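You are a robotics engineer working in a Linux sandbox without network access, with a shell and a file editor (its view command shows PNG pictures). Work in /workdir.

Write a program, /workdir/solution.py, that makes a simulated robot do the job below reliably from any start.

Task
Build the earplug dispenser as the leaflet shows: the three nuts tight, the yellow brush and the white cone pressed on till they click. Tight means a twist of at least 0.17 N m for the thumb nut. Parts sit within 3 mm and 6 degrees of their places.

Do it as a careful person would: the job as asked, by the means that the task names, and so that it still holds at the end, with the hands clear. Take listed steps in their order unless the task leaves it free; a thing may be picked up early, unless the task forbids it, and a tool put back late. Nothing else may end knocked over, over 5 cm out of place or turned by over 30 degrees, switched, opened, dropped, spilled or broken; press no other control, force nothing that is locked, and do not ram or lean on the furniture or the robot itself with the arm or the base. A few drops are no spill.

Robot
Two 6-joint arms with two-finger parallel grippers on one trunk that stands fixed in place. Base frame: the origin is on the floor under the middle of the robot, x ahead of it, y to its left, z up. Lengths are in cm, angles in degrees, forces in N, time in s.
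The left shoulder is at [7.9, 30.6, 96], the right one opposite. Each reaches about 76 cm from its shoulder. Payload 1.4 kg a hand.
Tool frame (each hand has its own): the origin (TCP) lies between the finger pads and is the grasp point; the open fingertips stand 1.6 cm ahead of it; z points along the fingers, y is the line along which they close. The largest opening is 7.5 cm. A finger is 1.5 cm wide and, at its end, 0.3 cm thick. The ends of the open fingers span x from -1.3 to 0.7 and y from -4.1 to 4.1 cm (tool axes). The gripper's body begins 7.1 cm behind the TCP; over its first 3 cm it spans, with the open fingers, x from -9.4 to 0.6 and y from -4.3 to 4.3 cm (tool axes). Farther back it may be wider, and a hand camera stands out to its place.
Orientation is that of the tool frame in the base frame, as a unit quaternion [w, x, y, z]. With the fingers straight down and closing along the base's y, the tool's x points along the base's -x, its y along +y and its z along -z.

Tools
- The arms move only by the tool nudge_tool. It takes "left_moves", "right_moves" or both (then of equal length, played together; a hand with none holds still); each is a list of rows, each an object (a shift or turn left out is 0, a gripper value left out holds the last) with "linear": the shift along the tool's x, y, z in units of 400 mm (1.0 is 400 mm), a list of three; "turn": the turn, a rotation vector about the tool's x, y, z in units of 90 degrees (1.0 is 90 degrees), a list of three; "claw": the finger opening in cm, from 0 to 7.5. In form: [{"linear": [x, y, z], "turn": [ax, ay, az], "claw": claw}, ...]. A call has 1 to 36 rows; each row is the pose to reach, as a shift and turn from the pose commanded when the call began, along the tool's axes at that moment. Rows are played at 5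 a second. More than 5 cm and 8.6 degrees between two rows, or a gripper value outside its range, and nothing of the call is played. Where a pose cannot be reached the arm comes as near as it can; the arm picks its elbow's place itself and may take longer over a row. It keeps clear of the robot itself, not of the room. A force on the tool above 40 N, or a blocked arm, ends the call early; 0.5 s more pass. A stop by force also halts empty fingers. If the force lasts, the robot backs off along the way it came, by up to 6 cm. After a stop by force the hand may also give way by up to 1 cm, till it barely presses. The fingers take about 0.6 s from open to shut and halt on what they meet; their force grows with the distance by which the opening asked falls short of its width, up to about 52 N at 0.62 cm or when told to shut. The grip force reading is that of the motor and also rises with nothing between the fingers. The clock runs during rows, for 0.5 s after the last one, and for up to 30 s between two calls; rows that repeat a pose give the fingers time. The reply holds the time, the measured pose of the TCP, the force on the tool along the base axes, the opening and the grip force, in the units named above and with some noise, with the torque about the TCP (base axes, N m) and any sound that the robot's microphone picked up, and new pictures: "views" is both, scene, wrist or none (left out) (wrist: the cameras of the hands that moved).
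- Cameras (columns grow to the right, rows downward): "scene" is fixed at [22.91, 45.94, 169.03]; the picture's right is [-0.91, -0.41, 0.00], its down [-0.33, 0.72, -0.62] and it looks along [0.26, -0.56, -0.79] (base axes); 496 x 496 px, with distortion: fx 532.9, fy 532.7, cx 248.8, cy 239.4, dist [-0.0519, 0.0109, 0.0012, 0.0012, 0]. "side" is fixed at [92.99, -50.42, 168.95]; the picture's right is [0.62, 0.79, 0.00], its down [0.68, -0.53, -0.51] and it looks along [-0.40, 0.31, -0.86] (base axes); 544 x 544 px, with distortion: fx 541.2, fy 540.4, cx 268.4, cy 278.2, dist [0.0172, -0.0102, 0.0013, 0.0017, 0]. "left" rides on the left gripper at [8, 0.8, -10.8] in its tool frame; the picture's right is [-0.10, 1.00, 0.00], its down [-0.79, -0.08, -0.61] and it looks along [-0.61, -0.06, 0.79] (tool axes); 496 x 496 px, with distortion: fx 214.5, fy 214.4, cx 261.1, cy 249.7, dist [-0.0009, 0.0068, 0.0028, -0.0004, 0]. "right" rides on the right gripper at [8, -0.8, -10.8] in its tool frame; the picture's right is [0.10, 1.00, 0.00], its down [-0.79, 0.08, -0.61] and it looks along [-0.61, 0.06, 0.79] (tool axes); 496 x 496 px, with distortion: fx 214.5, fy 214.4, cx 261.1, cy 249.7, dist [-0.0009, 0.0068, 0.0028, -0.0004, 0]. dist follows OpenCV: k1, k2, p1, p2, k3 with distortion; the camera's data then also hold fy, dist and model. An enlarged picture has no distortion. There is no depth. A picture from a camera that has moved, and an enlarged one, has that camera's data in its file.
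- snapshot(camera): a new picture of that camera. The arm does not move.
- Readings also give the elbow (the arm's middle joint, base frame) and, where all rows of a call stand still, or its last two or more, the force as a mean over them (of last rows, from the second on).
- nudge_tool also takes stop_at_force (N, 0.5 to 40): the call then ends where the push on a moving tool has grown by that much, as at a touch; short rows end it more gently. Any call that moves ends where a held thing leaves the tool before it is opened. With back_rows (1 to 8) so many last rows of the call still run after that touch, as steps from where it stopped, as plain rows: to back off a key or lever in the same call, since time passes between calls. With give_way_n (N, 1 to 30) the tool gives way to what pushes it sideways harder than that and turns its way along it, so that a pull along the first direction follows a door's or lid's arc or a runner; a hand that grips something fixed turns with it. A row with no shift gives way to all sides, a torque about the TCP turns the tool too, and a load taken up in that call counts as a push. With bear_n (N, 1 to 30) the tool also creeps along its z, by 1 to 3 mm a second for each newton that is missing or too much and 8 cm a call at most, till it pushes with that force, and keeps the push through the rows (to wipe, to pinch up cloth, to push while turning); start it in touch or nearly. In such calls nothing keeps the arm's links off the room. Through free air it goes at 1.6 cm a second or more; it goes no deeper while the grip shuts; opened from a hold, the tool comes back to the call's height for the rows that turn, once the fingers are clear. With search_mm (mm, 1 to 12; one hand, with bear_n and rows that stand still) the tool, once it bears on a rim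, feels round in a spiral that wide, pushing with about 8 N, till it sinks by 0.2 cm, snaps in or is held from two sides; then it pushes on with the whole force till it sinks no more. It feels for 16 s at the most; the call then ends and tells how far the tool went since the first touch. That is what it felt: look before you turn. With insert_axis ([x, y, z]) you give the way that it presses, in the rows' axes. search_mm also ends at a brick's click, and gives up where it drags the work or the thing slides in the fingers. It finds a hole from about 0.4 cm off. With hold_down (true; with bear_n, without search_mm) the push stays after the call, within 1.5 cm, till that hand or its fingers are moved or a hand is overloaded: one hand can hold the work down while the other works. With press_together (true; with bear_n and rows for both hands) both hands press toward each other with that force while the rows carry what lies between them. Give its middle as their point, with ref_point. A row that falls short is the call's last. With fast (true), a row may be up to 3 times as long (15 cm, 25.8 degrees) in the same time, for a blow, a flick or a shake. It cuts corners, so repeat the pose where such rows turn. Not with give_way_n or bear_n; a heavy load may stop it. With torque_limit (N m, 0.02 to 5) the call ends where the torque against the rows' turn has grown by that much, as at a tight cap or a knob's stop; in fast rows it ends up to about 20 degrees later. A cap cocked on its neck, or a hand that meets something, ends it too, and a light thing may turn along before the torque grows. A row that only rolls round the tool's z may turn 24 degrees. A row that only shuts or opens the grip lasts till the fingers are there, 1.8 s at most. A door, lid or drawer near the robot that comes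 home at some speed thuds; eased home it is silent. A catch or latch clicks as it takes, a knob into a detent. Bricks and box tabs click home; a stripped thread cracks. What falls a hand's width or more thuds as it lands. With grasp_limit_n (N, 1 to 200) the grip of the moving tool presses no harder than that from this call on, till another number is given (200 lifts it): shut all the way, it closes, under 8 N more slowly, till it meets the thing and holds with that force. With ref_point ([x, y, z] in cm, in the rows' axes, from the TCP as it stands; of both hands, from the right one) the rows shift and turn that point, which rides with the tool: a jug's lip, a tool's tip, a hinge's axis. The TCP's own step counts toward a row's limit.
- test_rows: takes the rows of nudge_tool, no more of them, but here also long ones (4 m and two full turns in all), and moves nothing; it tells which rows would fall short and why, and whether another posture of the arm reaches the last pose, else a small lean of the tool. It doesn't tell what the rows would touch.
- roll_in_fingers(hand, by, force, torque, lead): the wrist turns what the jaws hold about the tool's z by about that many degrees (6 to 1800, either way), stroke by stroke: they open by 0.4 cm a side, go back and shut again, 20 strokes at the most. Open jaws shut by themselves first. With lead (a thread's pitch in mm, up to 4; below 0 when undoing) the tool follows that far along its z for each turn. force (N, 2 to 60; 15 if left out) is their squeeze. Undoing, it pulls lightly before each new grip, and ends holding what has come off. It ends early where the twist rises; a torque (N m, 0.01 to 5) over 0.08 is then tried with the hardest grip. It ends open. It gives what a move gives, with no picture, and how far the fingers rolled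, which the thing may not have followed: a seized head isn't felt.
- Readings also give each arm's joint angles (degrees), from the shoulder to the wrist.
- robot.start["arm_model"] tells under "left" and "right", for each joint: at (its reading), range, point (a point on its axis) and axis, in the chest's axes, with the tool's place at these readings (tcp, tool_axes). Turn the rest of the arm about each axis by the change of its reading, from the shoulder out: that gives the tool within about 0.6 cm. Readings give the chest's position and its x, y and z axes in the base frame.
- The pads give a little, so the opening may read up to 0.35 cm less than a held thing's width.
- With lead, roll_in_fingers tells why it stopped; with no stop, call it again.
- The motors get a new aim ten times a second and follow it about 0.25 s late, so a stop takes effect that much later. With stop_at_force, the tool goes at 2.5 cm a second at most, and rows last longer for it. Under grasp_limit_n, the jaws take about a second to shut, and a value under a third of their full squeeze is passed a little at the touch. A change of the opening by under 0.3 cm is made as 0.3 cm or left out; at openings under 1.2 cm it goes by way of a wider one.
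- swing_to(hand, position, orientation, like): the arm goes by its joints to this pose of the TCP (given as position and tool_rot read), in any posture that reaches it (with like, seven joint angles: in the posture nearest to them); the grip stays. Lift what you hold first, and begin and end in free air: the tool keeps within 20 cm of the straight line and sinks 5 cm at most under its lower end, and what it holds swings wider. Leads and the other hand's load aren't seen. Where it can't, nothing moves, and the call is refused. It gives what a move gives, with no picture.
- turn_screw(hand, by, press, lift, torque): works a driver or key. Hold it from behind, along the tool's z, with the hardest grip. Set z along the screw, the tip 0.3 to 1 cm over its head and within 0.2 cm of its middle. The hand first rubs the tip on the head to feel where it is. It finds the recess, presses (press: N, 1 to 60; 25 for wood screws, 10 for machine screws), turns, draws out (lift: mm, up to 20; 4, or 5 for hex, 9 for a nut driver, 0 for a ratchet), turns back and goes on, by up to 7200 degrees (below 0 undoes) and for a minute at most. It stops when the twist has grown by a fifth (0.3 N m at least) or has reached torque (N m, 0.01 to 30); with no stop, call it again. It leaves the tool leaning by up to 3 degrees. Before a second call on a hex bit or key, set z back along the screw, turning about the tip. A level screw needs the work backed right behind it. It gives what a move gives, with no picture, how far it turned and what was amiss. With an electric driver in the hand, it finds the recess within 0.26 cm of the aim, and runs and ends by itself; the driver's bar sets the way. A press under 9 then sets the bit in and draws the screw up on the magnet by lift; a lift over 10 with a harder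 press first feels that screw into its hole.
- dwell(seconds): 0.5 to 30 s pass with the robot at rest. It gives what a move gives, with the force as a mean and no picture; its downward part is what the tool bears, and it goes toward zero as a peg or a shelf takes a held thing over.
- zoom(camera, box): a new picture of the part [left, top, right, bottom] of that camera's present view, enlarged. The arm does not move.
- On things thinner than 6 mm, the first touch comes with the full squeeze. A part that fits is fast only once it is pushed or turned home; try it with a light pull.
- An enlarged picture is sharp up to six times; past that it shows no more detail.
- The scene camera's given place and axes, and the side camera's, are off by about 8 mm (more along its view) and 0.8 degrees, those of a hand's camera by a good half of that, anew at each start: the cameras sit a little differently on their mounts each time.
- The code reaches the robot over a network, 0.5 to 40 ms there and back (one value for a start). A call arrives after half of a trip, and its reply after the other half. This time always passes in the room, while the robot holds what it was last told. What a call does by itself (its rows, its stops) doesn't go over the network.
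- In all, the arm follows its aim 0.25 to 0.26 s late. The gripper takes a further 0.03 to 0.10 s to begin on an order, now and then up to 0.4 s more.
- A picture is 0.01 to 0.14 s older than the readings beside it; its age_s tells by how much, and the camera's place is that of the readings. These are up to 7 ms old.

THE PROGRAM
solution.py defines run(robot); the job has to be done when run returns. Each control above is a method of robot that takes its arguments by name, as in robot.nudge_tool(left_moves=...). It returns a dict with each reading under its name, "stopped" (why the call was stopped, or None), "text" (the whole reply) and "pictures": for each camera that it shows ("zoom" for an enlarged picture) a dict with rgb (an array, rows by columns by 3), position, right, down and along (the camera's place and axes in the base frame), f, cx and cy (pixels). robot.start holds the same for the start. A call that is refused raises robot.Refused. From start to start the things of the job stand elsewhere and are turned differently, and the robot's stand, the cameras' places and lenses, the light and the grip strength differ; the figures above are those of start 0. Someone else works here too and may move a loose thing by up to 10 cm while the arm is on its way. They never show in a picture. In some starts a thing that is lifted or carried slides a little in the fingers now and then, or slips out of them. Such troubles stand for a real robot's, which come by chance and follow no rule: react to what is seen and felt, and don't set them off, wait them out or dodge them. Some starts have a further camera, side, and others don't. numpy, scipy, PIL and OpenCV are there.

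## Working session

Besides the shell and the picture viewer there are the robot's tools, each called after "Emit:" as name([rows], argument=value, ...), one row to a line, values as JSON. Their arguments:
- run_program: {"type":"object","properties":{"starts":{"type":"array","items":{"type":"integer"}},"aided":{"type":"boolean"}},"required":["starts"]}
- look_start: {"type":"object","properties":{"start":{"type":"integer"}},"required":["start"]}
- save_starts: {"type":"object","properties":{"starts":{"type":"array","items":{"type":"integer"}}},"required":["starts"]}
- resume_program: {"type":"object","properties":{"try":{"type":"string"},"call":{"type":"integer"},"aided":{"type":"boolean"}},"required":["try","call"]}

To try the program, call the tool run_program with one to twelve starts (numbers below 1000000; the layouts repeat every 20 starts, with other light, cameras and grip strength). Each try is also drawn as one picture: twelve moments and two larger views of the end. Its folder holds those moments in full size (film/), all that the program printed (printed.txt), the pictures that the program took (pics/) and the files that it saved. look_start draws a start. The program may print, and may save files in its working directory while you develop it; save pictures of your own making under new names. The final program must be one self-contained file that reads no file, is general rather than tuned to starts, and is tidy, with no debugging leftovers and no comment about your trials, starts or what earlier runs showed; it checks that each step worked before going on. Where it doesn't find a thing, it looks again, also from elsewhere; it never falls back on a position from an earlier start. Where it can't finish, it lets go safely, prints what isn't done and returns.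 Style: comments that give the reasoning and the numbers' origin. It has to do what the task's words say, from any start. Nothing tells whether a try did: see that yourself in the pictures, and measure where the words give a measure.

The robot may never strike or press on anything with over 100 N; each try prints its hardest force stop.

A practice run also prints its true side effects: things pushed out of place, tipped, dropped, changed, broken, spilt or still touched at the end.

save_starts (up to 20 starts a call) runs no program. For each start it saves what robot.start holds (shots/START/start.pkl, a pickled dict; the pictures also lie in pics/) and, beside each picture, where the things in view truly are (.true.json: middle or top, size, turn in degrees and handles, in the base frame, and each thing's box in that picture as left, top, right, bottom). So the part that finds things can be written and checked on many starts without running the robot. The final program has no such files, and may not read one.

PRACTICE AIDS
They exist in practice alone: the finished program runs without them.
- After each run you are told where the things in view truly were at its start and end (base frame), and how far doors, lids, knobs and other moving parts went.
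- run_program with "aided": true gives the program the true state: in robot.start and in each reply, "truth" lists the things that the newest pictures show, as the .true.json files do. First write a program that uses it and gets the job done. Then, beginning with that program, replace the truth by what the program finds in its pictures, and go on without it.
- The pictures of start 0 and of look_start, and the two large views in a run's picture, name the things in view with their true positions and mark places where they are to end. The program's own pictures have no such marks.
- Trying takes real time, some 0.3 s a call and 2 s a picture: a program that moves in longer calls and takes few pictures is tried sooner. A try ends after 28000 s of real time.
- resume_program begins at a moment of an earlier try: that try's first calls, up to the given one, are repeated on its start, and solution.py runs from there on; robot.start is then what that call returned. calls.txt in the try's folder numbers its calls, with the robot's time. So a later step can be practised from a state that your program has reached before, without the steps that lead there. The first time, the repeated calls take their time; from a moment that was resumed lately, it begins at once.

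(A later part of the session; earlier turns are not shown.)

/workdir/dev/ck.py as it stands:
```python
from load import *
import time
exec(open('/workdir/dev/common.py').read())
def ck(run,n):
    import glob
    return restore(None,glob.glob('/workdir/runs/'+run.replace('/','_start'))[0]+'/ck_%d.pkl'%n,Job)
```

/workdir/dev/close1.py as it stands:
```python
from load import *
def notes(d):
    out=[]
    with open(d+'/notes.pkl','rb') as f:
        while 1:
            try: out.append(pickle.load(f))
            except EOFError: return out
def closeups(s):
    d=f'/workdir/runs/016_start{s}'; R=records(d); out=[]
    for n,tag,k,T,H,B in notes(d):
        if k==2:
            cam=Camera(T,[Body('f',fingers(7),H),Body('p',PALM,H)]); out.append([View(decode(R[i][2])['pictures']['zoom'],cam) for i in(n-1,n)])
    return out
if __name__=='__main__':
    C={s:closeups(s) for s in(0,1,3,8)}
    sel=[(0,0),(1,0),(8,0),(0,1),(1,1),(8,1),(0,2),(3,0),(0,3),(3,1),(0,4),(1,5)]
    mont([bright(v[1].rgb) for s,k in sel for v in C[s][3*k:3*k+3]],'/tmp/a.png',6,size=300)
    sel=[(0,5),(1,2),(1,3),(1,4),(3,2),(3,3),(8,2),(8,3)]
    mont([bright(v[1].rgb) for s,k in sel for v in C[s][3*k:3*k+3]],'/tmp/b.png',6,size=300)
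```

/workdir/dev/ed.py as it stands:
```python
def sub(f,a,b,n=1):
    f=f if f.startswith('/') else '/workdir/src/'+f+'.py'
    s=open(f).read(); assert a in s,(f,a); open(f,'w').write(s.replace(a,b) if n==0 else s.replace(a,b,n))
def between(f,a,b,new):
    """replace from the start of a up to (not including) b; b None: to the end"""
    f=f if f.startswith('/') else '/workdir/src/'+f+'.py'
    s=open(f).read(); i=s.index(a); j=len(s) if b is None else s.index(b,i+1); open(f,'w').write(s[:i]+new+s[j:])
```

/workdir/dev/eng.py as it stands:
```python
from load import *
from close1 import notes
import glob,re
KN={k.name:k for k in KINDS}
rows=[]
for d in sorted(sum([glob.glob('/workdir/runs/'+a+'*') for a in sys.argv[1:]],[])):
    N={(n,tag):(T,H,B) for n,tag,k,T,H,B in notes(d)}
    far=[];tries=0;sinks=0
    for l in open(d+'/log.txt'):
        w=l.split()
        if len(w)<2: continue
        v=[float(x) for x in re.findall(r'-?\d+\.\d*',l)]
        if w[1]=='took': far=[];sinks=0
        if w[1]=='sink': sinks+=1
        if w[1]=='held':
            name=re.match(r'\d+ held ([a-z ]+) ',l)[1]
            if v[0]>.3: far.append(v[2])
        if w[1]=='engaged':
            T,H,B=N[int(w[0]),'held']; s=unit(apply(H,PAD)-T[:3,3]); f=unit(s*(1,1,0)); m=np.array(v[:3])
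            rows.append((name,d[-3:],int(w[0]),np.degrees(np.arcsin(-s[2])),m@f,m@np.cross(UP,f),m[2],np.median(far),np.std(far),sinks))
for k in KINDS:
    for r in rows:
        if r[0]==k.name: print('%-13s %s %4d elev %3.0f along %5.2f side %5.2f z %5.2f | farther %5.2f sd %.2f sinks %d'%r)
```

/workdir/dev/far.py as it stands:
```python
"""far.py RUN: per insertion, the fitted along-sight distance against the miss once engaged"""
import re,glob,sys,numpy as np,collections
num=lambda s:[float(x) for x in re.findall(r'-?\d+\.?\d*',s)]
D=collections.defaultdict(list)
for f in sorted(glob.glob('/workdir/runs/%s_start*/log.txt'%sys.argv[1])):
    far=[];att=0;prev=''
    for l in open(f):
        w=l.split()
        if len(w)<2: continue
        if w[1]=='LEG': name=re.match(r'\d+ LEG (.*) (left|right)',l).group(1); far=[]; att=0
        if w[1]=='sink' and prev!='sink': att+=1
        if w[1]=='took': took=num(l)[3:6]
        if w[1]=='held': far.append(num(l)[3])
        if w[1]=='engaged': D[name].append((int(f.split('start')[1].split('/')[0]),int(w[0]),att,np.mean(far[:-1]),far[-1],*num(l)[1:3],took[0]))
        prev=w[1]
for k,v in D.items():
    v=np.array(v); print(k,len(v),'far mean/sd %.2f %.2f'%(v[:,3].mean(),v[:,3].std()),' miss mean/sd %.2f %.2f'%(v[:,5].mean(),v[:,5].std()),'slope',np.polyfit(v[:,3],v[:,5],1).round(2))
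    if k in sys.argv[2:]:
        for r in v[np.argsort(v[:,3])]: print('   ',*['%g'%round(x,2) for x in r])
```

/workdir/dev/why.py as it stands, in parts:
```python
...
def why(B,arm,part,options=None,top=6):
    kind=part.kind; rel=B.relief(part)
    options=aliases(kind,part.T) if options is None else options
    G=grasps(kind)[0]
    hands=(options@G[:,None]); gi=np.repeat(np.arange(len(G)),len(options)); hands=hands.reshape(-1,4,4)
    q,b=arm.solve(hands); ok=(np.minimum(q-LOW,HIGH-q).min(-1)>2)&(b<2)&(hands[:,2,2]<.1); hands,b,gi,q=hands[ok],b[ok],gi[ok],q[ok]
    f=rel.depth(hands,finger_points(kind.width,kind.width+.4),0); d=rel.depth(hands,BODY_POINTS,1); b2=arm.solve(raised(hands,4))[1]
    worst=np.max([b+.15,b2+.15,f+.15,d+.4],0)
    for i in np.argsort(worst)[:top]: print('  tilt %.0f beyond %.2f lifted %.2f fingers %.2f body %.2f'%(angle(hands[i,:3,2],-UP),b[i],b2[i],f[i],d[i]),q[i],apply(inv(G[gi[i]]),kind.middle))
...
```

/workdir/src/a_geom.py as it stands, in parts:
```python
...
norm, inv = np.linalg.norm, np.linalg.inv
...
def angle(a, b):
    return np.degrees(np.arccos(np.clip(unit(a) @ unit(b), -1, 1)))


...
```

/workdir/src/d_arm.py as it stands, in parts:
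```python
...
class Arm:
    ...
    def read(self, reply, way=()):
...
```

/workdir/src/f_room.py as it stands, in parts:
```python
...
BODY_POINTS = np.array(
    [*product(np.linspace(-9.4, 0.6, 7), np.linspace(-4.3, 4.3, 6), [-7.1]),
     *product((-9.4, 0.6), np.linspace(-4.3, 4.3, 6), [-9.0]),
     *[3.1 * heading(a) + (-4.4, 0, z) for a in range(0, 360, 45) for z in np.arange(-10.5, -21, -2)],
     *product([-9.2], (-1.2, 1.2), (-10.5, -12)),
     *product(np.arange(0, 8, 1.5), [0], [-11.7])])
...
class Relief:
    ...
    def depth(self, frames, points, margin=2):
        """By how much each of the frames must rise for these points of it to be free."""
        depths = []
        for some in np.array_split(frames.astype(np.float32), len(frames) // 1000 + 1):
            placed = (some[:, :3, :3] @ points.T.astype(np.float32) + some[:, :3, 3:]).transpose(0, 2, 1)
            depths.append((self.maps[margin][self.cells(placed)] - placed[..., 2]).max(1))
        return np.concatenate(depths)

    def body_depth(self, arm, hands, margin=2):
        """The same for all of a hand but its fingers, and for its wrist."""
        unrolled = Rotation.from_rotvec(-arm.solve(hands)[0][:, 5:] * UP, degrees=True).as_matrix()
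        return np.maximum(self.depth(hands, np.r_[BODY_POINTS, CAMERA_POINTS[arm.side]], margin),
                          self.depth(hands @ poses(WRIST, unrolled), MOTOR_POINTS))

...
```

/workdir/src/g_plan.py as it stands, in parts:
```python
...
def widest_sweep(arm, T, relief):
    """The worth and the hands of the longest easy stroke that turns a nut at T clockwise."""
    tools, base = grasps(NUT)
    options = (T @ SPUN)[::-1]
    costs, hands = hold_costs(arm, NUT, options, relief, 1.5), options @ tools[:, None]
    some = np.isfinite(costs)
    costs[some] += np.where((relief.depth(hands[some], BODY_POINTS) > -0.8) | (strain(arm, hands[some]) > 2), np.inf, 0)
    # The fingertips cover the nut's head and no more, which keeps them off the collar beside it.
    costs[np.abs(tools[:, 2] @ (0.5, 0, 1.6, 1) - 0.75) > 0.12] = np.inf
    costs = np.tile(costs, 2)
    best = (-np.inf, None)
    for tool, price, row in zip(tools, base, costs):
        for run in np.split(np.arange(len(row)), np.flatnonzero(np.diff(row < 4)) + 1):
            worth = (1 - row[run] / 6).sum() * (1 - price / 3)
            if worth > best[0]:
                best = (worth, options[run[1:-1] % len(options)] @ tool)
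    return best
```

```bash
cd /workdir/dev; cat > s_.py <<'E'
from ed import *
sub('g_plan',"relief.depth(hands[some], BODY_POINTS) > -0.8","relief.body_depth(arm, hands[some]) > -0.8")
sub('/workdir/dev/why.py',"rel.depth(hands,BODY_POINTS,1)","rel.body_depth(arm,hands,1)")
E
python s_.py; timeout 300 python why.py; grep -n "tube" ../runs/030_start175/log.txt ../runs/029_start155/log.txt| cut -c1-200
```

```text
[ 13.04 -19.31  -0.34] 1.7390291422472024 [-57.95 -17.97  21.4 ] [-0.07  0.14  0.25] [-0.   -0.37 -0.34 -6.72 -1.1  -0.06] [('card', array([-16. ,   5.5,   2.1])), ('brush', array([-18.2 , -10.21,   1.23])), ('lid', array([ -5.96, -32.53,   1.51])), ('thumb nut', array([ 13.04, -19.31,  -0.34])), ('cone', array([-11.07, -40.53,   0.62])), ('tube', array([  5.49, -39.36,   3.76]))]
  tilt 54 beyond 0.22 lifted 0.19 fingers -1.05 body -0.03 [  0.85  86.26 -63.39  13.42 -10.8    8.52] [0.82 0.   1.7 ]
  tilt 54 beyond -0.02 lifted -0.06 fingers -1.05 body -0.01 [ -0.17  86.18 -63.04  12.57  -5.86   5.04] [0.82 0.   1.7 ]
  tilt 52 beyond 0.24 lifted 0.22 fingers -0.68 body -0.23 [ -1.21  86.1  -63.39  14.72  -0.82   1.65] [ 0.35 -0.    1.72]
  tilt 54 beyond -0.12 lifted -0.16 fingers -1.04 body 0.01 [ -1.2   85.3  -61.13  11.26  -0.88   1.63] [0.82 0.   1.7 ]
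  tilt 53 beyond 0.27 lifted 0.25 fingers -0.68 body -0.20 [ -2.23  86.11 -63.39  14.74   4.03  -1.9 ] [ 0.35 -0.    1.72]
  tilt 55 beyond -0.10 lifted -0.14 fingers -1.04 body 0.03 [ -2.24  85.55 -61.61  11.51   4.11  -1.77] [0.82 0.   1.7 ]
10.013121296075834
[ 14.68 -30.29   3.49] 8.123945626683497 [-56.11 -13.1   20.95] [-0.06 -0.83  0.06] [-0.26  0.38 -0.31 -2.12  1.15 -1.68] [('lid', array([ -4.57, -37.05,   1.5 ])), ('tube', array([ 14.68, -30.29,   3.49]))]
  tilt 65 beyond -0.46 lifted -0.22 fingers -7.67 body -3.65 [-12.85  79.89 -56.25   3.25 -16.44   3.25] [3.67 3.75 1.64]
  tilt 65 beyond -0.46 lifted -0.22 fingers -7.63 body -3.68 [-14.14  79.9  -56.3    2.96 -10.53   1.06] [3.67 3.75 1.64]
  tilt 64 beyond -0.42 lifted -0.17 fingers -5.51 body -3.60 [-13.29  80.   -56.74   4.39  12.45  -6.4 ] [ 3.67 -3.75  1.64]
  tilt 64 beyond -0.38 lifted -0.14 fingers -4.33 body -3.56 [-12.01  80.4  -57.26   3.98   6.57  -4.18] [ 3.67 -3.75  1.64]
  tilt 65 beyond -0.30 lifted -0.06 fingers -7.71 body -3.60 [-11.57  80.92 -58.38   4.94 -22.32   5.55] [3.67 3.75 1.64]
  tilt 64 beyond -0.29 lifted -0.05 fingers -7.59 body -3.70 [-15.42  80.96 -58.52   4.05  -4.63  -1.06] [3.67 3.75 1.64]
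7.604218562222615
../runs/030_start175/log.txt:19:71 found tube 0.42 [ 14.68 -30.29 3.49] 8.12
../runs/030_start175/log.txt:688:1041 LEG tube right 8.50 True 2147.90
../runs/030_start175/log.txt:690:1044 refit tube 0.69 [ 14.3 -30.35 -0.6 ] 8.37
../runs/030_start175/log.txt:691:1044 TROUBLE the tube can't be reached
../runs/030_start175/log.txt:692:1045 LEG tube right inf True 2159.20
../runs/030_start175/log.txt:693:1045 TROUBLE the tube can't be reached
../runs/030_start175/log.txt:696:1052 found tube 0.46 [ 14.74 -30.3 3.47] 8.13
../runs/030_start175/log.txt:697:1052 LEG tube right 10.55 True 2169.90
../runs/030_start175/log.txt:699:1055 refit tube 0.67 [ 14.16 -30.37 -0.8 ] 8.55
../runs/030_start175/log.txt:700:1055 TROUBLE the tube can't be reached
../runs/030_start175/log.txt:701:1056 LEG tube right inf True 2178.40
../runs/030_start175/log.txt:702:1056 TROUBLE the tube can't be reached
../runs/030_start175/log.txt:705:1063 found tube 0.45 [ 14.76 -30.29 3.45] 8.17
../runs/030_start175/log.txt:706:1063 LEG tube right inf True 2189.40
../runs/030_start175/log.txt:707:1063 TROUBLE the tube can't be reached
../runs/030_start175/log.txt:710:1070 found tube 0.46 [ 14.75 -30.29 3.46] 8.18
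../runs/030_start175/log.txt:711:1070 LEG tube right inf True 2202.70
../runs/030_start175/log.txt:712:1070 TROUBLE the tube can't be reached
../runs/030_start175/log.txt:715:1077 found tube 0.45 [ 14.75 -30.3 3.46] 8.19
../runs/030_start175/log.txt:716:1077 LEG tube right inf True 2215.80
../runs/030_start175/log.txt:717:1077 TROUBLE the tube can't be reached
../runs/030_start175/log.txt:720:1084 found tube 0.45 [ 14.67 -30.27 3.49] 8.07
../runs/030_start175/log.txt:721:1084 LEG tube right 11.30 True 2228.50
../runs/030_start175/log.txt:723:1087 refit tube 0.68 [ 14.27 -30.35 -0.58] 8.37
../runs/030_start175/log.txt:724:1087 TROUBLE the tube can't be reached
../runs/030_start175/log.txt:725:Stopped: the tube can't be reached.
../runs/030_start175/log.txt:726:Not done: tube, lid.
../runs/029_start155/log.txt:21:78 closer tube 0.39 [ 14.69 -30.3 3.48] 0.46 [ 14.69 -30.3 3.44] 8.25
../runs/029_start155/log.txt:22:78 found tube 0.46 [ 14.69 -30.3 3.44] 8.25
../runs/029_start155/log.txt:317:Not done: short sleeve, glide ring, wheel, collar plate, thumb nut, thumb nut, thumb nut, brush, cone, card, tube, lid.
```

```bash
cd /workdir/dev; cat > slope.py <<'E'
from show import *
for d in sorted(sum([glob.glob('/workdir/runs/%s_*'%p) for p in sys.argv[1:]],[])):
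    if not os.path.exists(d+'/notes.pkl'): continue
    N=list(notes(d)); L=open(d+'/log.txt').read().split('\n')
    for j,l in enumerate(L):
        if ' took ' in l:
            n=int(l.split()[0]); name=l.split(' took ')[1].split(' right')[0].split(' left')[0]
            if name in('card','collar plate','axle plate','wheel','cup'): continue
            r=[x for x in N if x[0]<n and x[1]=='refit'][-1]; H=r[4]
            T=min([t for m,t in r[5] if m==name],key=lambda t:norm(t[:3,3]-H[:3,3]))
            s=90-angle(H[:3,1],T[:3,2])
            if abs(s)>5:
                h=next((x for x in L[j:j+8] if ' held ' in x or 'TROUBLE' in x),'')
                print(d[-12:],'slope %.0f'%s,l[:50],'|',h[:110])
E
timeout 300 python slope.py 026 028 029 030
```

```text
026_start120 slope -14 222 took long sleeve left 1.48 51.30 [ 0.06 -0.09  | 226 held long sleeve 0.72 0.67 0.36 [-0.4 0.01 0.14] [-0.12 -4.78 0.21]
026_start123 slope 14 347 took short sleeve right 1.46 53.20 [ 0.24 -0.0 | 351 held short sleeve 0.80 0.75 0.11 [-0.17 -0.01 -0.04] [ 0.14 1.74 -0.19]
026_start123 slope 7 377 took glide ring right 2.46 52.70 [-0.04 -0.07  | 381 held glide ring 0.67 0.61 0.14 [-0.14 -0. -0.04] [-3.51 -0.01 3.88]
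026_start126 slope 15 372 took short sleeve right 0.00 43.00 [ 0.66 1.29 | 373 TROUBLE the fingers missed the short sleeve
028_start143 slope 14 410 took short sleeve right 1.46 53.20 [ 0.12 0.03 | 414 held short sleeve 0.82 0.75 0.04 [-0.23 0.02 -0.11] [-0.27 -2.87 0.35]
028_start143 slope -21 1046 took cone right 2.98 53.40 [ 0.13 -0.03 0.13  | 1050 held cone 0.59 0.50 0.39 [-0.22 -0.07 0.24] [-8.04 -1.1 8.85]
029_start150 slope -7 645 took brush left 1.15 60.30 [-0. -0.03 0.04 1.5 | 650 held brush 0.55 0.51 -0.01 [ 0.25 -0. 0.12] [ 0.09 0.08 -0.19]
029_start154 slope -7 336 took short sleeve right 1.46 57.60 [ 0.04 -0.0 | 340 held short sleeve 0.77 0.73 0.17 [-0.13 0.01 -0.08] [-0.23 0.32 0.31]
029_start155 slope -14 347 took short sleeve right 1.44 58.90 [ 0.24 0.02 | 351 held short sleeve 0.74 0.66 0.59 [-0.21 0.01 -0.12] [-1.16 1.08 1.52]
```

```bash
cd /workdir; grep -A2 "left the tool" runs/030_*/log.txt | cut -c1-210 | sed 's/runs.030_start//; s/hardest press.*stopped//' ; grep -n "ring" runs/030_start172/log.txt | cut -c1-150
```

```text
162/log.txt:404 STOP ['stopped in row 3 (right hand): the held thing left the tool; the commanded pose is now the measured one']
162/log.txt-405 took glide ring right 2.43 54.30 [-0.14 -0.08 -0.01 -0.51 0.09 -0.22]
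162/log.txt-409 look right 0.52 0.54 2.99 [-0.05 0.25 -0.03 -0.09 0.09 -0.27]
--
162/log.txt:513 STOP ['stopped in row 15 (right hand): the held thing left the tool; the commanded pose is now the measured one']
162/log.txt-514 TROUBLE the thumb nut slipped out of the fingers
162/log.txt-519 look right 0.55 0.53 3.69 [ 0.07 0.1 0.01 0.2 -0.21 -0.41]
--
164/log.txt:483 STOP ['stopped in row 3 (right hand): the held thing left the tool; the commanded pose is now the measured one']
164/log.txt-484 took thumb nut right 2.23 53.60 [ 0.01 0.01 0.06 -0.03 -0.22 0.03]
164/log.txt-488 look right 0.58 0.55 2.04 [ 0.04 -0. -0.05 -0.04 -0.06 -0.38]
--
169/log.txt:842 STOP [' in row 3 (right hand): the held thing left the tool; the commanded pose is now the measured on
169/log.txt-843 took brush right 1.16 55.40 [-0.03 -0.04 -0.01 0.18 0.14 -0.14]
169/log.txt-847 look right 0.58 0.56 2.29 [-0.07 0.1 -0. 0.08 -0.03 0.32]
--
169/log.txt:989 STOP [' in row 3 (right hand): the held thing left the tool; the commanded pose is now the measured on
169/log.txt-990 took lid right 2.05 54.60 [ 0.05 0.02 -0. 0.25 0.14 -0.09]
169/log.txt-994 look right 0.54 0.52 3.04 [ 0.03 0.19 -0.01 0.03 -0.05 0.15]
--
172/log.txt:409 STOP ['stopped in row 3 (right hand): the held thing left the tool; the commanded pose is now the measured one']
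172/log.txt-410 took glide ring right 2.43 54.40 [-0.05 0.02 -0.01 -0.26 0.07 -0.09]
172/log.txt-414 look right 0.57 0.55 2.59 [ 0.03 0.04 -0.09 -0.03 0.06 0.3 ]
--
172/log.txt:820 STOP ['stopped in row 3 (left hand): the held thing left the tool; the commanded pose is now the measured one']
172/log.txt-821 took thumb nut left 2.24 54.10 [ 0.01 0.02 0.08 -0.35 0.04 0. ]
172/log.txt-825 look left 0.55 0.54 3.20 [ 0.1 0.22 -0.06 0.05 -0.11 -0.25]
--
175/log.txt:380 STOP ['stopped in row 3 (right hand): the held thing left the tool; the commanded pose is now the measured one']
175/log.txt-381 took glide ring right 2.43 56.10 [ 0.04 0.05 0.14 0.56 -0.21 0.15]
175/log.txt-385 look right 0.54 0.57 2.16 [-0. 0.02 -0.01 0.24 0.05 0.28]
--
175/log.txt:503 STOP ['stopped in row 3 (right hand): the held thing left the tool; the commanded pose is now the measured one']
175/log.txt-504 took thumb nut right 2.24 55.50 [ 0.06 -0.02 0.12 0.12 0.08 -0.23]
175/log.txt-508 look right 0.59 0.54 1.20 [-0.06 0.03 -0.06 -0.04 0.11 0.09]
--
179/log.txt:397 STOP ['stopped in row 3 (left hand): the held thing left the tool; the commanded pose is now the measured one']
179/log.txt-398 took glide ring left 2.44 52.00 [ 0.11 -0.05 0.09 0.02 -0.25 -0.12]
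179/log.txt-402 look left 0.59 0.56 1.57 [ 0.07 0.11 -0.05 0.02 -0.05 -0.15]
279:400 LEG glide ring right 2.88 True 693.20
281:403 refit glide ring 0.74 [-6.92 32.57 0.72] 0.26
283:406 refit glide ring 0.74 [-6.97 32.63 0.74] 0.22
287:410 took glide ring right 2.43 54.40 [-0.05 0.02 -0.01 -0.26 0.07 -0.09]
289:414 held glide ring 0.64 0.63 0.04 [ 0.01 0. -0. ] [ 0.19 2.39 -0.26]
292:421 held glide ring 0.66 0.64 0.04 [ 0.01 0. -0. ] [ 0.35 2.38 -0.48]
301:431 held glide ring 0.60 0.65 0.57 [-0.17 -0.01 0.3 ] [ 0.17 2.7 -0.22]
304:434 held glide ring 0.64 0.65 0.96 [-0.39 -0.02 0.65] [ 0.05 1.22 -0.04]
314:448 held glide ring 0.63 0.67 1.14 [-0.48 -0.02 0.8 ] [0.01 0.98 0.01]
324:460 held glide ring 0.64 0.66 1.08 [-0.45 -0. 0.75] [-0.02 0.89 0.04]
334:474 held glide ring 0.68 0.64 0.03 [ 0.01 -0.01 -0.01] [ 0.24 2.51 -0.32]
344:487 held glide ring 0.58 0.66 0.45 [-0.11 -0.01 0.2 ] [-0.03 2.52 0.06]
353:497 TROUBLE the glide ring would not go in
355:500 held glide ring 0.42 0.58 -2.48 [ 1.93 -0.08 -1.61] [ 2.49 5.71 -3.54]
359:505 LEG glide ring right 4.49 True 893.80
361:508 refit glide ring 0.25 [-7.1 32.46 0.79] 0.00
362:508 TROUBLE the glide ring is not where it was seen
365:515 found glide ring 0.53 [-5.36 34.46 0.3 ] 1.17
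366:515 LEG glide ring left 9.54 False 354.20
368:519 refit glide ring 0.50 [-5.45 34.49 -0.03] 0.05
370:522 refit glide ring 0.50 [-5.42 34.51 -0.06] 0.08
373:527 took glide ring left 2.43 54.60 [ 0.06 0.07 -0.02 -0.38 -0.1 0.06]
375:531 held glide ring 0.62 0.52 0.28 [-0.03 -0.01 0.08] [-0.19 0.58 0.08]
379:535 LEG glide ring right 3.10 True 921.00
381:539 refit glide ring 0.66 [-16.91 20.13 -0.04] 0.14
383:542 refit glide ring 0.64 [-16.91 20.13 -0.04] 0.11
386:545 took glide ring right 2.43 52.00 [ 0.06 0.08 0.02 0.27 -0.15 0.17]
388:549 held glide ring 0.67 0.62 0.18 [-0.06 0. -0. ] [-0.02 0.66 0.01]
391:559 held glide ring 0.68 0.63 0.16 [-0.06 -0. -0.01] [ 0.04 0.7 -0.03]
398:565 held glide ring 0.64 0.59 0.18 [-0.06 0. 0. ] [-0.03 0.39 0.02]
401:568 held glide ring 0.67 0.62 0.12 [-0.05 0. -0.02] [-0.1 0.92 0.08]
410:583 held glide ring 0.72 0.68 0.19 [-0.06 0. 0.01] [-0.08 0.24 0.06]
415:588 confirm glide ring 0.62 [ 0.18 0.15 -0.08 -0.93 2.03 0. ]
```

```bash
cd /workdir; timeout 200 python dev/eng.py 030; timeout 200 python dev/far.py 030; for s in 030_start162 029_start157; do sed -n '/LEG card/,/LEG tube/p' runs/$s/log.txt | grep -v -e " look " -e settle | cut -c1-130; done
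```

```text
cup           162  120 elev  22 along -0.16 side -0.03 z -0.17 | farther  0.03 sd 0.08 sinks 2
cup           164  104 elev  21 along -0.22 side  0.01 z -0.16 | farther  0.10 sd 0.09 sinks 2
cup           167  107 elev  22 along -0.07 side -0.00 z -0.18 | farther  0.02 sd 0.07 sinks 2
cup           169  107 elev  48 along -0.26 side -0.00 z -0.10 | farther  0.03 sd 0.07 sinks 2
cup           169  123 elev  48 along -0.20 side  0.02 z -0.11 | farther  0.03 sd 0.08 sinks 4
cup           172  106 elev  20 along -0.12 side -0.02 z -0.17 | farther  0.05 sd 0.08 sinks 2
cup           173  116 elev  21 along -0.18 side  0.07 z -0.20 | farther  0.02 sd 0.08 sinks 3
cup           175  101 elev  24 along -0.23 side -0.05 z -0.14 | farther  0.02 sd 0.07 sinks 2
cup           179  124 elev   6 along -0.27 side  0.10 z -0.16 | farther -0.13 sd 0.04 sinks 10
long sleeve   162  151 elev   4 along  0.10 side -0.02 z -0.35 | farther  0.03 sd 0.03 sinks 6
long sleeve   162  189 elev  -2 along  0.11 side -0.02 z -0.35 | farther  0.03 sd 0.02 sinks 4
long sleeve   162  253 elev  17 along  0.02 side  0.03 z -0.47 | farther  0.08 sd 0.01 sinks 2
long sleeve   164  135 elev   4 along  0.08 side  0.03 z -0.53 | farther -0.07 sd 0.00 sinks 6
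long sleeve   164  175 elev   5 along  0.07 side -0.02 z -0.59 | farther  0.54 sd 0.02 sinks 3
long sleeve   164  222 elev  12 along -0.00 side  0.02 z -0.49 | farther  0.07 sd 0.00 sinks 3
long sleeve   167  136 elev   4 along  0.10 side  0.03 z -0.43 | farther -0.02 sd 0.01 sinks 4
long sleeve   167  170 elev  -1 along  0.09 side  0.01 z -0.54 | farther  0.03 sd 0.01 sinks 6
long sleeve   167  219 elev  17 along -0.09 side  0.04 z -0.48 | farther  0.12 sd 0.00 sinks 2
long sleeve   169  164 elev  14 along -0.07 side  0.03 z -0.68 | farther  0.14 sd 0.03 sinks 4
long sleeve   169  195 elev  29 along -0.08 side  0.01 z -0.54 | farther  0.23 sd 0.01 sinks 2
long sleeve   169  224 elev  71 along  0.06 side -0.08 z -0.80 | farther -0.01 sd 0.00 sinks 3
long sleeve   172  139 elev   2 along  0.10 side  0.01 z -0.51 | farther  0.01 sd 0.02 sinks 7
long sleeve   172  174 elev  -1 along  0.07 side -0.02 z -0.68 | farther  0.09 sd 0.01 sinks 4
long sleeve   172  224 elev  16 along -0.04 side -0.01 z -0.61 | farther  0.08 sd 0.01 sinks 3
long sleeve   173  147 elev   4 along  0.16 side  0.03 z -0.47 | farther -0.07 sd 0.01 sinks 7
long sleeve   173  185 elev  -2 along  0.18 side  0.04 z -0.57 | farther  0.03 sd 0.02 sinks 7
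long sleeve   173  244 elev   0 along  0.10 side -0.01 z -0.43 | farther  0.07 sd 0.01 sinks 17
long sleeve   175  137 elev   3 along  0.09 side  0.04 z -0.53 | farther  0.03 sd 0.01 sinks 6
long sleeve   175  176 elev   6 along -0.03 side -0.01 z -0.54 | farther  0.41 sd 0.00 sinks 4
long sleeve   175  207 elev   1 along  0.08 side  0.02 z -0.57 | farther  0.07 sd 0.02 sinks 4
long sleeve   179  164 elev   1 along  0.21 side  0.02 z -0.60 | farther  0.05 sd 0.01 sinks 7
long sleeve   179  195 elev  -0 along  0.27 side  0.00 z -0.43 | farther  0.02 sd 0.00 sinks 5
long sleeve   179  242 elev  13 along  0.01 side  0.01 z -0.54 | farther  0.06 sd 0.01 sinks 3
axle plate    162  289 elev   4 along -0.15 side -0.03 z -0.77 | farther -0.03 sd 0.01 sinks 3
axle plate    164  253 elev   3 along -0.10 side  0.03 z -0.60 | farther  0.00 sd 0.00 sinks 2
axle plate    167  260 elev   4 along -0.13 side -0.06 z -0.63 | farther  0.01 sd 0.00 sinks 3
axle plate    169  269 elev  44 along -0.08 side  0.02 z -0.63 | farther  0.07 sd 0.00 sinks 3
axle plate    172  258 elev   3 along -0.08 side -0.03 z -0.65 | farther  0.00 sd 0.01 sinks 3
axle plate    173  283 elev   4 along -0.05 side -0.02 z -0.31 | farther  0.09 sd 0.00 sinks 4
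axle plate    173  311 elev   5 along -0.04 side -0.00 z -0.59 | farther  0.09 sd 0.00 sinks 13
axle plate    175  250 elev   4 along -0.08 side  0.02 z -0.73 | farther  0.11 sd 0.00 sinks 4
axle plate    179  285 elev   4 along -0.09 side  0.01 z -0.63 | farther  0.04 sd 0.01 sinks 3
short sleeve  162  321 elev   4 along  0.02 side  0.02 z -0.39 | farther  0.13 sd 0.00 sinks 3
short sleeve  162  355 elev  11 along -0.07 side  0.02 z -0.64 | farther  0.16 sd 0.02 sinks 3
short sleeve  162  386 elev -11 along -0.01 side  0.02 z -0.45 | farther  0.18 sd 0.01 sinks 3
short sleeve  164  281 elev  -0 along  0.01 side  0.02 z -0.48 | farther  0.11 sd 0.00 sinks 4
short sleeve  164  320 elev  11 along  0.00 side  0.01 z -0.71 | farther  0.07 sd 0.00 sinks 4
short sleeve  164  355 elev  17 along -0.12 side  0.09 z -0.79 | farther  0.17 sd 0.00 sinks 3
short sleeve  167  291 elev   1 along -0.02 side  0.04 z -0.52 | farther  0.18 sd 0.00 sinks 3
short sleeve  167  332 elev  12 along -0.08 side  0.02 z -0.71 | farther  0.14 sd 0.00 sinks 3
short sleeve  167  362 elev  18 along -0.07 side -0.01 z -0.94 | farther  0.15 sd 0.00 sinks 3
short sleeve  169  297 elev  37 along -0.06 side -0.02 z -0.67 | farther  0.34 sd 0.02 sinks 3
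short sleeve  169  324 elev  54 along -0.05 side  0.03 z -0.56 | farther  0.19 sd 0.01 sinks 2
short sleeve  169  350 elev  67 along  0.09 side  0.03 z -0.65 | farther  0.09 sd 0.00 sinks 3
short sleeve  172  289 elev  -3 along -0.04 side -0.01 z -0.32 | farther  0.17 sd 0.02 sinks 3
short sleeve  172  309 elev  -1 along -0.00 side  0.03 z -0.73 | farther  0.16 sd 0.02 sinks 13
short sleeve  172  370 elev   9 along -0.08 side  0.02 z -0.45 | farther  0.16 sd 0.04 sinks 14
short sleeve  172  395 elev  19 along -0.06 side -0.02 z -0.48 | farther  0.19 sd 0.00 sinks 2
short sleeve  173  348 elev   4 along  0.04 side -0.01 z -0.55 | farther  0.16 sd 0.03 sinks 3
short sleeve  173  375 elev  13 along -0.11 side -0.04 z -0.55 | farther  0.22 sd 0.00 sinks 3
short sleeve  173  403 elev  21 along  0.06 side  0.01 z -0.57 | farther  0.20 sd 0.01 sinks 3
short sleeve  175  283 elev  -1 along -0.02 side  0.04 z -0.55 | farther  0.19 sd 0.02 sinks 4
short sleeve  175  318 elev  13 along -0.09 side -0.06 z -0.66 | farther  0.14 sd 0.00 sinks 3
short sleeve  175  361 elev   3 along -0.10 side -0.05 z -0.62 | farther  0.22 sd 0.01 sinks 2
short sleeve  179  317 elev  -6 along  0.04 side  0.04 z -0.70 | farther  0.19 sd 0.01 sinks 5
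short sleeve  179  355 elev   5 along -0.14 side -0.04 z -0.61 | farther  0.31 sd 0.07 sinks 3
short sleeve  179  381 elev  14 along -0.03 side -0.00 z -0.59 | farther  0.13 sd 0.00 sinks 3
glide ring    162  422 elev   2 along  0.08 side -0.05 z -0.74 | farther  0.06 sd 0.01 sinks 6
glide ring    164  384 elev   2 along  0.06 side -0.06 z -0.65 | farther  0.02 sd 0.03 sinks 3
glide ring    167  423 elev   5 along  0.11 side  0.00 z -0.63 | farther  0.01 sd 0.18 sinks 14
glide ring    169  391 elev  37 along -0.06 side -0.01 z -0.46 | farther  0.24 sd 0.02 sinks 2
glide ring    172  431 elev   0 along  0.34 side -0.00 z -0.32 | farther  0.04 sd 0.25 sinks 6
glide ring    172  565 elev  19 along  0.05 side -0.02 z -0.31 | farther  0.18 sd 0.01 sinks 4
glide ring    172  583 elev  21 along  0.03 side  0.01 z -0.69 | farther  0.18 sd 0.02 sinks 10
glide ring    173  435 elev   3 along  0.15 side  0.04 z -0.59 | farther  0.10 sd 0.01 sinks 5
glide ring    175  400 elev   6 along  0.09 side -0.06 z -0.56 | farther  0.12 sd 0.04 sinks 4
glide ring    179  411 elev  -2 along  0.18 side  0.04 z -0.54 | farther  0.01 sd 0.05 sinks 3
wheel         162  457 elev  -8 along -0.03 side  0.02 z -0.62 | farther  0.10 sd 0.01 sinks 3
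wheel         164  426 elev -10 along -0.06 side  0.01 z -0.99 | farther  0.03 sd 0.02 sinks 3
wheel         167  459 elev -10 along -0.05 side -0.06 z -0.47 | farther  0.02 sd 0.01 sinks 5
wheel         169  419 elev  20 along -0.14 side  0.04 z -0.56 | farther  0.11 sd 0.00 sinks 2
wheel         172  619 elev -11 along -0.06 side -0.06 z -0.70 | farther  0.06 sd 0.01 sinks 2
wheel         173  471 elev  -8 along -0.09 side -0.05 z -0.26 | farther  0.09 sd 0.01 sinks 4
wheel         173  490 elev  -7 along -0.08 side -0.06 z -0.26 | farther  0.09 sd 0.01 sinks 9
wheel         173  505 elev  -7 along -0.07 side -0.05 z -0.85 | farther  0.08 sd 0.01 sinks 13
wheel         175  454 elev  11 along -0.09 side  0.03 z -0.50 | farther  0.05 sd 0.00 sinks 2
wheel         179  442 elev -12 along -0.07 side  0.03 z -0.57 | farther  0.09 sd 0.01 sinks 3
collar plate  162  496 elev  15 along -0.12 side  0.00 z -0.51 | farther  0.00 sd 0.03 sinks 2
collar plate  164  469 elev  12 along -0.11 side  0.06 z -0.69 | farther  0.07 sd 0.00 sinks 2
collar plate  167  504 elev  16 along -0.05 side -0.03 z -0.71 | farther  0.00 sd 0.01 sinks 3
collar plate  169  465 elev  51 along -0.07 side -0.06 z -0.43 | farther  0.03 sd 0.01 sinks 2
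collar plate  172  654 elev  14 along -0.06 side -0.02 z -0.44 | farther  0.04 sd 0.00 sinks 2
collar plate  173  542 elev  15 along -0.09 side -0.05 z -0.51 | farther  0.04 sd 0.02 sinks 3
collar plate  175  487 elev  14 along -0.09 side  0.01 z -0.54 | farther  0.08 sd 0.00 sinks 2
collar plate  179  483 elev   8 along -0.11 side  0.05 z -0.49 | farther  0.07 sd 0.00 sinks 2
thumb nut     162  547 elev  -2 along -0.12 side -0.03 z -0.70 | farther  0.25 sd 0.04 sinks 3
thumb nut     162  706 elev  12 along -0.11 side  0.06 z -0.80 | farther  0.13 sd 0.03 sinks 4
thumb nut     162  842 elev   7 along -0.04 side -0.03 z -0.70 | farther  0.18 sd 0.02 sinks 3
thumb nut     164  498 elev  -3 along -0.09 side -0.01 z -0.50 | farther  0.16 sd 0.01 sinks 3
thumb nut     164  652 elev  -7 along -0.01 side -0.03 z -0.64 | farther  0.12 sd 0.02 sinks 3
thumb nut     164  810 elev  17 along -0.10 side  0.01 z -0.73 | farther  0.13 sd 0.03 sinks 3
thumb nut     167  538 elev   0 along -0.18 side -0.00 z -0.73 | farther  0.19 sd 0.02 sinks 3
thumb nut     167  702 elev   2 along -0.02 side  0.02 z -0.82 | farther  0.13 sd 0.01 sinks 3
thumb nut     167  867 elev  69 along -0.09 side  0.07 z -0.93 | farther  0.25 sd 0.02 sinks 3
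thumb nut     169  498 elev  37 along -0.15 side -0.04 z -0.51 | farther  0.34 sd 0.02 sinks 2
thumb nut     169  614 elev  58 along  0.01 side -0.03 z -0.73 | farther  0.02 sd 0.02 sinks 5
thumb nut     169  764 elev  60 along -0.10 side -0.07 z -0.67 | farther  0.33 sd 0.01 sinks 2
thumb nut     172  685 elev   1 along -0.13 side  0.01 z -0.67 | farther  0.20 sd 0.05 sinks 3
thumb nut     172  835 elev  -3 along -0.04 side  0.03 z -0.50 | farther  0.05 sd 0.04 sinks 2
thumb nut     172  976 elev  83 along  0.08 side -0.14 z -0.47 | farther  0.22 sd 0.02 sinks 2
thumb nut     173  577 elev   2 along -0.02 side  0.03 z -0.51 | farther  0.17 sd 0.01 sinks 3
thumb nut     173  733 elev   9 along -0.12 side  0.03 z -0.74 | farther  0.23 sd 0.06 sinks 2
thumb nut     173  876 elev   8 along -0.01 side -0.05 z -0.61 | farther  0.14 sd 0.03 sinks 3
thumb nut     175  520 elev  -3 along -0.15 side  0.02 z -1.06 | farther  0.23 sd 0.05 sinks 2
thumb nut     175  669 elev  11 along -0.24 side -0.05 z -0.90 | farther  0.12 sd 0.02 sinks 5
thumb nut     175  778 elev  21 along -0.07 side -0.05 z -0.81 | farther  0.09 sd 0.01 sinks 3
thumb nut     179  516 elev   0 along -0.04 side  0.00 z -0.55 | farther  0.14 sd 0.01 sinks 3
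thumb nut     179  684 elev  -3 along -0.02 side  0.01 z -0.60 | farther  0.18 sd 0.02 sinks 2
brush         162  951 elev  11 along -0.04 side  0.03 z -0.45 | farther  0.08 sd 0.04 sinks 3
brush         164  949 elev  11 along -0.06 side -0.03 z -0.48 | farther  0.06 sd 0.04 sinks 3
brush         167  992 elev   3 along -0.17 side  0.02 z -0.45 | farther  0.03 sd 0.09 sinks 7
brush         169  858 elev  42 along -0.02 side -0.01 z -0.42 | farther  0.08 sd 0.04 sinks 3
brush         173  988 elev  18 along  0.11 side  0.02 z -0.52 | farther  0.10 sd 0.02 sinks 4
brush         175  957 elev   9 along -0.15 side -0.03 z -0.44 | farther  0.01 sd 0.03 sinks 3
cone          162  982 elev  14 along -0.02 side -0.01 z -0.43 | farther  0.21 sd 0.03 sinks 3
cone          164  982 elev  14 along  0.11 side -0.02 z -0.68 | farther -0.01 sd 0.02 sinks 4
cone          167 1022 elev  16 along -0.10 side -0.04 z -0.71 | farther  0.30 sd 0.01 sinks 2
cone          169  886 elev  47 along -0.04 side  0.02 z -0.59 | farther  0.16 sd 0.03 sinks 2
cone          173 1025 elev  16 along  0.06 side -0.02 z -0.25 | farther  0.11 sd 0.01 sinks 4
cone          173 1037 elev  17 along  0.01 side -0.03 z -0.81 | farther  0.11 sd 0.01 sinks 8
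cone          175  990 elev  17 along  0.01 side -0.01 z -0.66 | farther  0.17 sd 0.03 sinks 6
card          162 1048 elev  -1 along -0.79 side  0.03 z  0.14 | farther -0.28 sd 0.26 sinks 11
card          162 1093 elev  -0 along -0.12 side -0.08 z -0.71 | farther -0.28 sd 0.41 sinks 29
card          164 1023 elev   1 along -0.06 side -0.05 z -0.52 | farther -0.03 sd 0.04 sinks 3
card          167 1067 elev   7 along -0.23 side -0.05 z -0.65 | farther -0.07 sd 0.05 sinks 6
card          169  941 elev  80 along -0.09 side  0.07 z -0.57 | farther  0.02 sd 0.31 sinks 10
card          173 1079 elev  -2 along -0.20 side -0.03 z -0.69 | farther -0.03 sd 0.02 sinks 3
card          175 1037 elev  34 along  0.02 side -0.02 z -0.62 | farther  0.07 sd 0.05 sinks 9
tube          162 1123 elev  -5 along -0.01 side  0.03 z -0.50 | farther -0.19 sd 0.01 sinks 3
tube          164 1058 elev -15 along -0.01 side  0.03 z -0.36 | farther -0.05 sd 0.02 sinks 3
tube          167 1099 elev -14 along  0.04 side  0.05 z -0.57 | farther -0.04 sd 0.02 sinks 3
tube          169  974 elev   2 along -0.04 side  0.02 z -0.65 | farther -0.22 sd 0.01 sinks 3
tube          173 1108 elev -13 along -0.01 side  0.02 z -0.61 | farther  0.06 sd 0.02 sinks 3
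lid           162 1153 elev  -1 along -0.04 side -0.01 z -0.55 | farther  0.06 sd 0.02 sinks 2
lid           164 1093 elev   5 along -0.09 side  0.03 z -0.71 | farther  0.04 sd 0.00 sinks 3
lid           167 1135 elev   6 along  0.03 side  0.03 z -0.78 | farther  0.07 sd 0.00 sinks 3
lid           169 1013 elev  42 along  0.02 side -0.09 z -0.66 | farther  0.20 sd 0.00 sinks 3
lid           173 1150 elev   8 along -0.03 side -0.01 z -0.70 | farther  0.11 sd 0.01 sinks 3
cup 9 far mean/sd 0.04 0.06  miss mean/sd -0.18 0.07 slope [ 0.6  -0.21]
long sleeve 24 far mean/sd 0.08 0.13  miss mean/sd 0.05 0.09 slope [-0.18  0.06]
axle plate 9 far mean/sd 0.04 0.05  miss mean/sd -0.08 0.03 slope [ 0.44 -0.1 ]
short sleeve 25 far mean/sd 0.17 0.06  miss mean/sd -0.04 0.05 slope [-0.29  0.01]
glide ring 10 far mean/sd 0.10 0.07  miss mean/sd 0.10 0.09 slope [-0.99  0.2 ]
wheel 10 far mean/sd 0.08 0.03  miss mean/sd -0.08 0.04 slope [-0.14 -0.07]
collar plate 8 far mean/sd 0.05 0.03  miss mean/sd -0.08 0.03 slope [-0.57 -0.06]
thumb nut 23 far mean/sd 0.17 0.08  miss mean/sd -0.08 0.06 slope [-0.3  -0.03]
brush 6 far mean/sd 0.07 0.04  miss mean/sd -0.05 0.08 slope [ 0.43 -0.08]
cone 7 far mean/sd 0.14 0.09  miss mean/sd 0.01 0.06 slope [-0.64  0.1 ]
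card 7 far mean/sd -0.14 0.17  miss mean/sd -0.03 0.04 slope [ 0.12 -0.01]
tube 5 far mean/sd -0.09 0.10  miss mean/sd -0.02 0.02 slope [ 0.09 -0.01]
lid 5 far mean/sd 0.10 0.06  miss mean/sd -0.02 0.04 slope [ 0.54 -0.07]
989 LEG card left 2.49 True 1692.10
993 refit card 0.81 [-15.92 5.59 -0.02] 0.03
996 refit card 0.69 [-16.01 5.59 0. ] 0.08
1003 took card left 0.21 56.80 [-0.06 -0.05 0.06 0.13 0.52 0.41]
1007 held card 0.63 0.65 -0.46 [-0.14 0.01 -0.45] [ 0.3 -7.82 -0.22]
1013 held card 0.66 0.59 -0.10 [ 0.05 0. -0.15] [0.07 2.18 0.03]
1023 sink [ 0.17 -0.08 0.69] [2.9, -2.0, -0.6]
1024 sink [-0.09 -0.02 -0.08] [-0.9, 0.5, 1.1]
1025 sink [-0.13 -0.01 -0.24] [-3.1, 2.0, 3.1]
1026 sink [-0.1 0.03 -0.25] [-4.2, 0.9, 3.7]
1027 sink [-0.1 0.02 -0.26] [-5.1, 2.5, 3.8]
1028 sink [-0.08 -0.01 -0.25] [-4.4, 2.2, 3.3]
1029 sink [-0.07 -0.02 -0.25] [-4.8, 2.6, 4.3]
1033 held card 0.59 0.58 -0.05 [ 0.01 0. -0.1 ] [0.25 1.73 0.19]
1043 sink [ 0.17 -0.01 0.41] [3.5, -1.4, -1.0]
1044 sink [-0.03 0.13 -0.22] [-4.0, 1.5, -0.1]
1045 sink [-0.16 0.05 -0.4 ] [-3.9, 2.9, 2.5]
1046 sink [-0.13 0.09 -0.46] [-5.5, 3.4, 3.9]
1048 held card 0.53 0.53 -0.67 [ 0.06 0.02 -0.89] [0.29 4.4 0.23]
1048 engaged [0.04 0.79 0.14]
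1051 held card 0.56 0.58 -1.01 [ 0.26 0.03 -1.19] [0.32 4.66 0.42]
1054 sink [ 0.15 -0.11 0.57] [-3.2, 0.6, -0.5]
1055 sink [ 0.13 -0.06 0.43] [-2.6, 0.7, 0.4]
1056 sink [ 0.1 -0.12 0.43] [-1.9, 0.5, 1.4]
1057 sink [ 0.13 -0.13 0.43] [-1.8, 0.9, 0.3]
1058 sink [ 0.08 -0.08 0.31] [-3.7, 1.9, 3.1]
1059 sink [-0.13 -0.06 -0.09] [-4.6, 2.6, 3.5]
1060 sink [-0.18 -0.15 -0.1 ] [-0.9, 1.9, 3.6]
1064 held card 0.59 0.60 -1.09 [ 0.17 0.02 -1.25] [0.45 2.64 0.46]
1074 sink [ 0.07 -0.01 0.35] [-1.2, -0.7, -0.2]
1075 sink [0.02 0.02 0.17] [-2.1, 1.0, 0.4]
1076 sink [0.02 0.02 0.17] [-1.3, 0.6, 0.2]
1077 sink [0.03 0.01 0.18] [-1.5, 1.1, 1.2]
1078 sink [-0.03 -0.01 0.02] [-2.2, 2.0, 2.6]
1079 sink [-0.03 0.01 0.01] [-6.6, 4.0, 2.5]
1080 sink [-0.03 0.01 0. ] [-6.7, 2.8, 2.9]
1084 held card 0.61 0.60 -0.07 [-0.01 -0. -0.09] [0.3 0.13 0.07]
1088 sink [ 0.18 -0.06 0.58] [-0.1, -0.9, -0.6]
1089 sink [-0.03 0.07 -0.19] [0.5, -0.3, -0.8]
1090 sink [-0.12 0.08 -0.41] [-1.8, 1.5, 3.0]
1091 sink [-0.27 0.16 -0.84] [-4.0, 1.4, 1.5]
1093 held card 0.57 0.51 -0.06 [ 0.01 0. -0.08] [ 0.15 0.57 -0.09]
1093 engaged [-0.08 0.12 -0.71]
1093 down 0.29 [-0.03 0.04 0.29 0.63 0.74 0.14] [-4.0, 1.4, 1.5]
1094 down 0.20 [ 0.13 -0.06 0.2 -0.25 -0.48 -0.26] [1.3, -1.0, -0.4]
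1095 down 0.10 [ 0.1 -0.05 0.1 0.01 -0.24 0.21] [-0.5, -0.2, 0.8]
1099 confirm card 0.69 [ 0. -0.01 -0.01 -0.07 0.1 -0.17]
1099 SAVED real 5815
1099 LEG tube right 0.89 True 2110.90
635 LEG card left 3.23 True 756.70
639 refit card 0.81 [-15.95 5.46 -0.04] 0.07
642 refit card 0.72 [-16.04 5.49 -0.01] 0.07
645 took card left 0.20 59.70 [-0.04 -0.1 -0.02 -0.33 -0.13 -0.13]
649 held card 0.56 0.51 -0.03 [-0.02 0. -0.04] [ 0.39 -0.44 -0.22]
656 held card 0.60 0.55 -0.03 [-0.01 0.02 -0.07] [ 0.59 1.25 -0.35]
663 sink [ 0.18 -0.07 0.54] [1.1, -0.4, 0.6]
664 sink [-0.01 0.05 -0.19] [-0.7, 0.4, 1.1]
665 sink [-0.06 0.08 -0.32] [-2.2, 2.4, 3.8]
666 sink [-0.07 0.06 -0.34] [-3.0, 1.4, 4.5]
667 sink [-0.07 0.08 -0.36] [-2.6, 1.9, 4.1]
668 sink [-0.06 0.1 -0.38] [-5.3, 2.6, 3.9]
669 sink [-0.05 0.11 -0.38] [-6.1, 3.4, 3.7]
673 held card 0.59 0.52 -0.03 [-0.01 0.02 -0.07] [ 0.62 1.01 -0.38]
678 sink [ 0.14 -0.22 0.59] [-1.0, 0.9, 0.0]
679 sink [-0.13 -0.16 -0.14] [1.5, -1.0, 1.4]
680 sink [-0.1 -0.09 -0.27] [-6.5, 2.1, 4.3]
681 sink [-0.11 -0.11 -0.28] [-5.3, 3.3, 3.9]
682 sink [-0.11 -0.13 -0.28] [-5.8, 2.8, 2.7]
683 sink [-0.1 -0.16 -0.27] [-5.0, 3.2, 3.9]
684 sink [-0.05 -0.19 -0.28] [-5.8, 2.5, 3.2]
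688 held card 0.52 0.52 -0.68 [ 0.19 0.04 -0.71] [ 0.72 0.47 -0.24]
697 sink [0.07 0.1 0.31] [0.1, 0.5, -0.7]
698 sink [-0.01 0.1 0.11] [-2.8, 0.5, 1.3]
699 sink [0. 0.08 0.12] [-1.4, 1.3, 0.5]
700 sink [-0.01 0.07 0.12] [-1.2, 1.9, 0.7]
701 sink [-0. -0.01 0.02] [-5.0, 0.9, 2.3]
702 sink [ 0.01 -0.02 0.01] [-6.1, 3.4, 4.2]
703 sink [-0.05 -0.06 -0.01] [-2.0, 0.7, 3.8]
707 held card 0.57 0.53 0.01 [-0.06 0.01 -0.03] [ 0.62 0.32 -0.43]
717 sink [ 0.12 -0.34 0.56] [-1.6, -0.6, 0.0]
718 sink [-0.08 -0.3 -0.08] [-2.7, 1.9, 0.5]
719 sink [-0.03 -0.24 -0.17] [-7.7, 3.6, 3.5]
720 sink [-0.03 -0.25 -0.18] [-4.8, 1.9, 2.1]
721 sink [ 0.05 -0.28 -0.17] [-3.7, 1.8, 3.4]
722 sink [ 0.07 -0.28 -0.17] [-3.9, 1.4, 3.9]
723 sink [ 0.05 -0.31 -0.18] [-3.9, 1.9, 3.9]
727 held card 0.52 0.50 0.09 [-0.13 -0.01 0.05] [ 0.11 -0.97 0.09]
728 sink [0.12 0.21 0.45] [1.6, -1.1, -0.1]
729 sink [-0.01 0.28 -0.13] [-1.6, 0.3, -0.9]
730 sink [-0.02 0.35 -0.28] [-7.8, 2.8, 3.6]
731 sink [-0.05 0.31 -0.27] [-6.7, 2.4, 4.1]
732 sink [-0.11 0.18 -0.3 ] [-3.0, 0.6, 2.8]
733 sink [-0.11 0.16 -0.32] [-2.5, 0.7, 2.0]
734 sink [-0.14 0.12 -0.61] [-1.5, -0.4, 2.1]
736 held card 0.48 0.42 -0.02 [-0.03 0. -0.04] [ 0.11 -0.37 -0.03]
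736 engaged [-0.04 0.18 -0.53]
736 down 0.47 [-0.01 0.05 0.47 0.63 1.33 -0.44] [-1.5, -0.4, 2.1]
737 down 0.11 [ 0.01 -0.06 0.11 -0.22 0.19 -0.06] [0.7, -1.0, 1.4]
741 confirm card 0.57 [-0.04 -0.01 -0.02 -0.14 0.06 0.11]
741 SAVED real 3452
741 LEG tube right 0.00 True 1071.80
```

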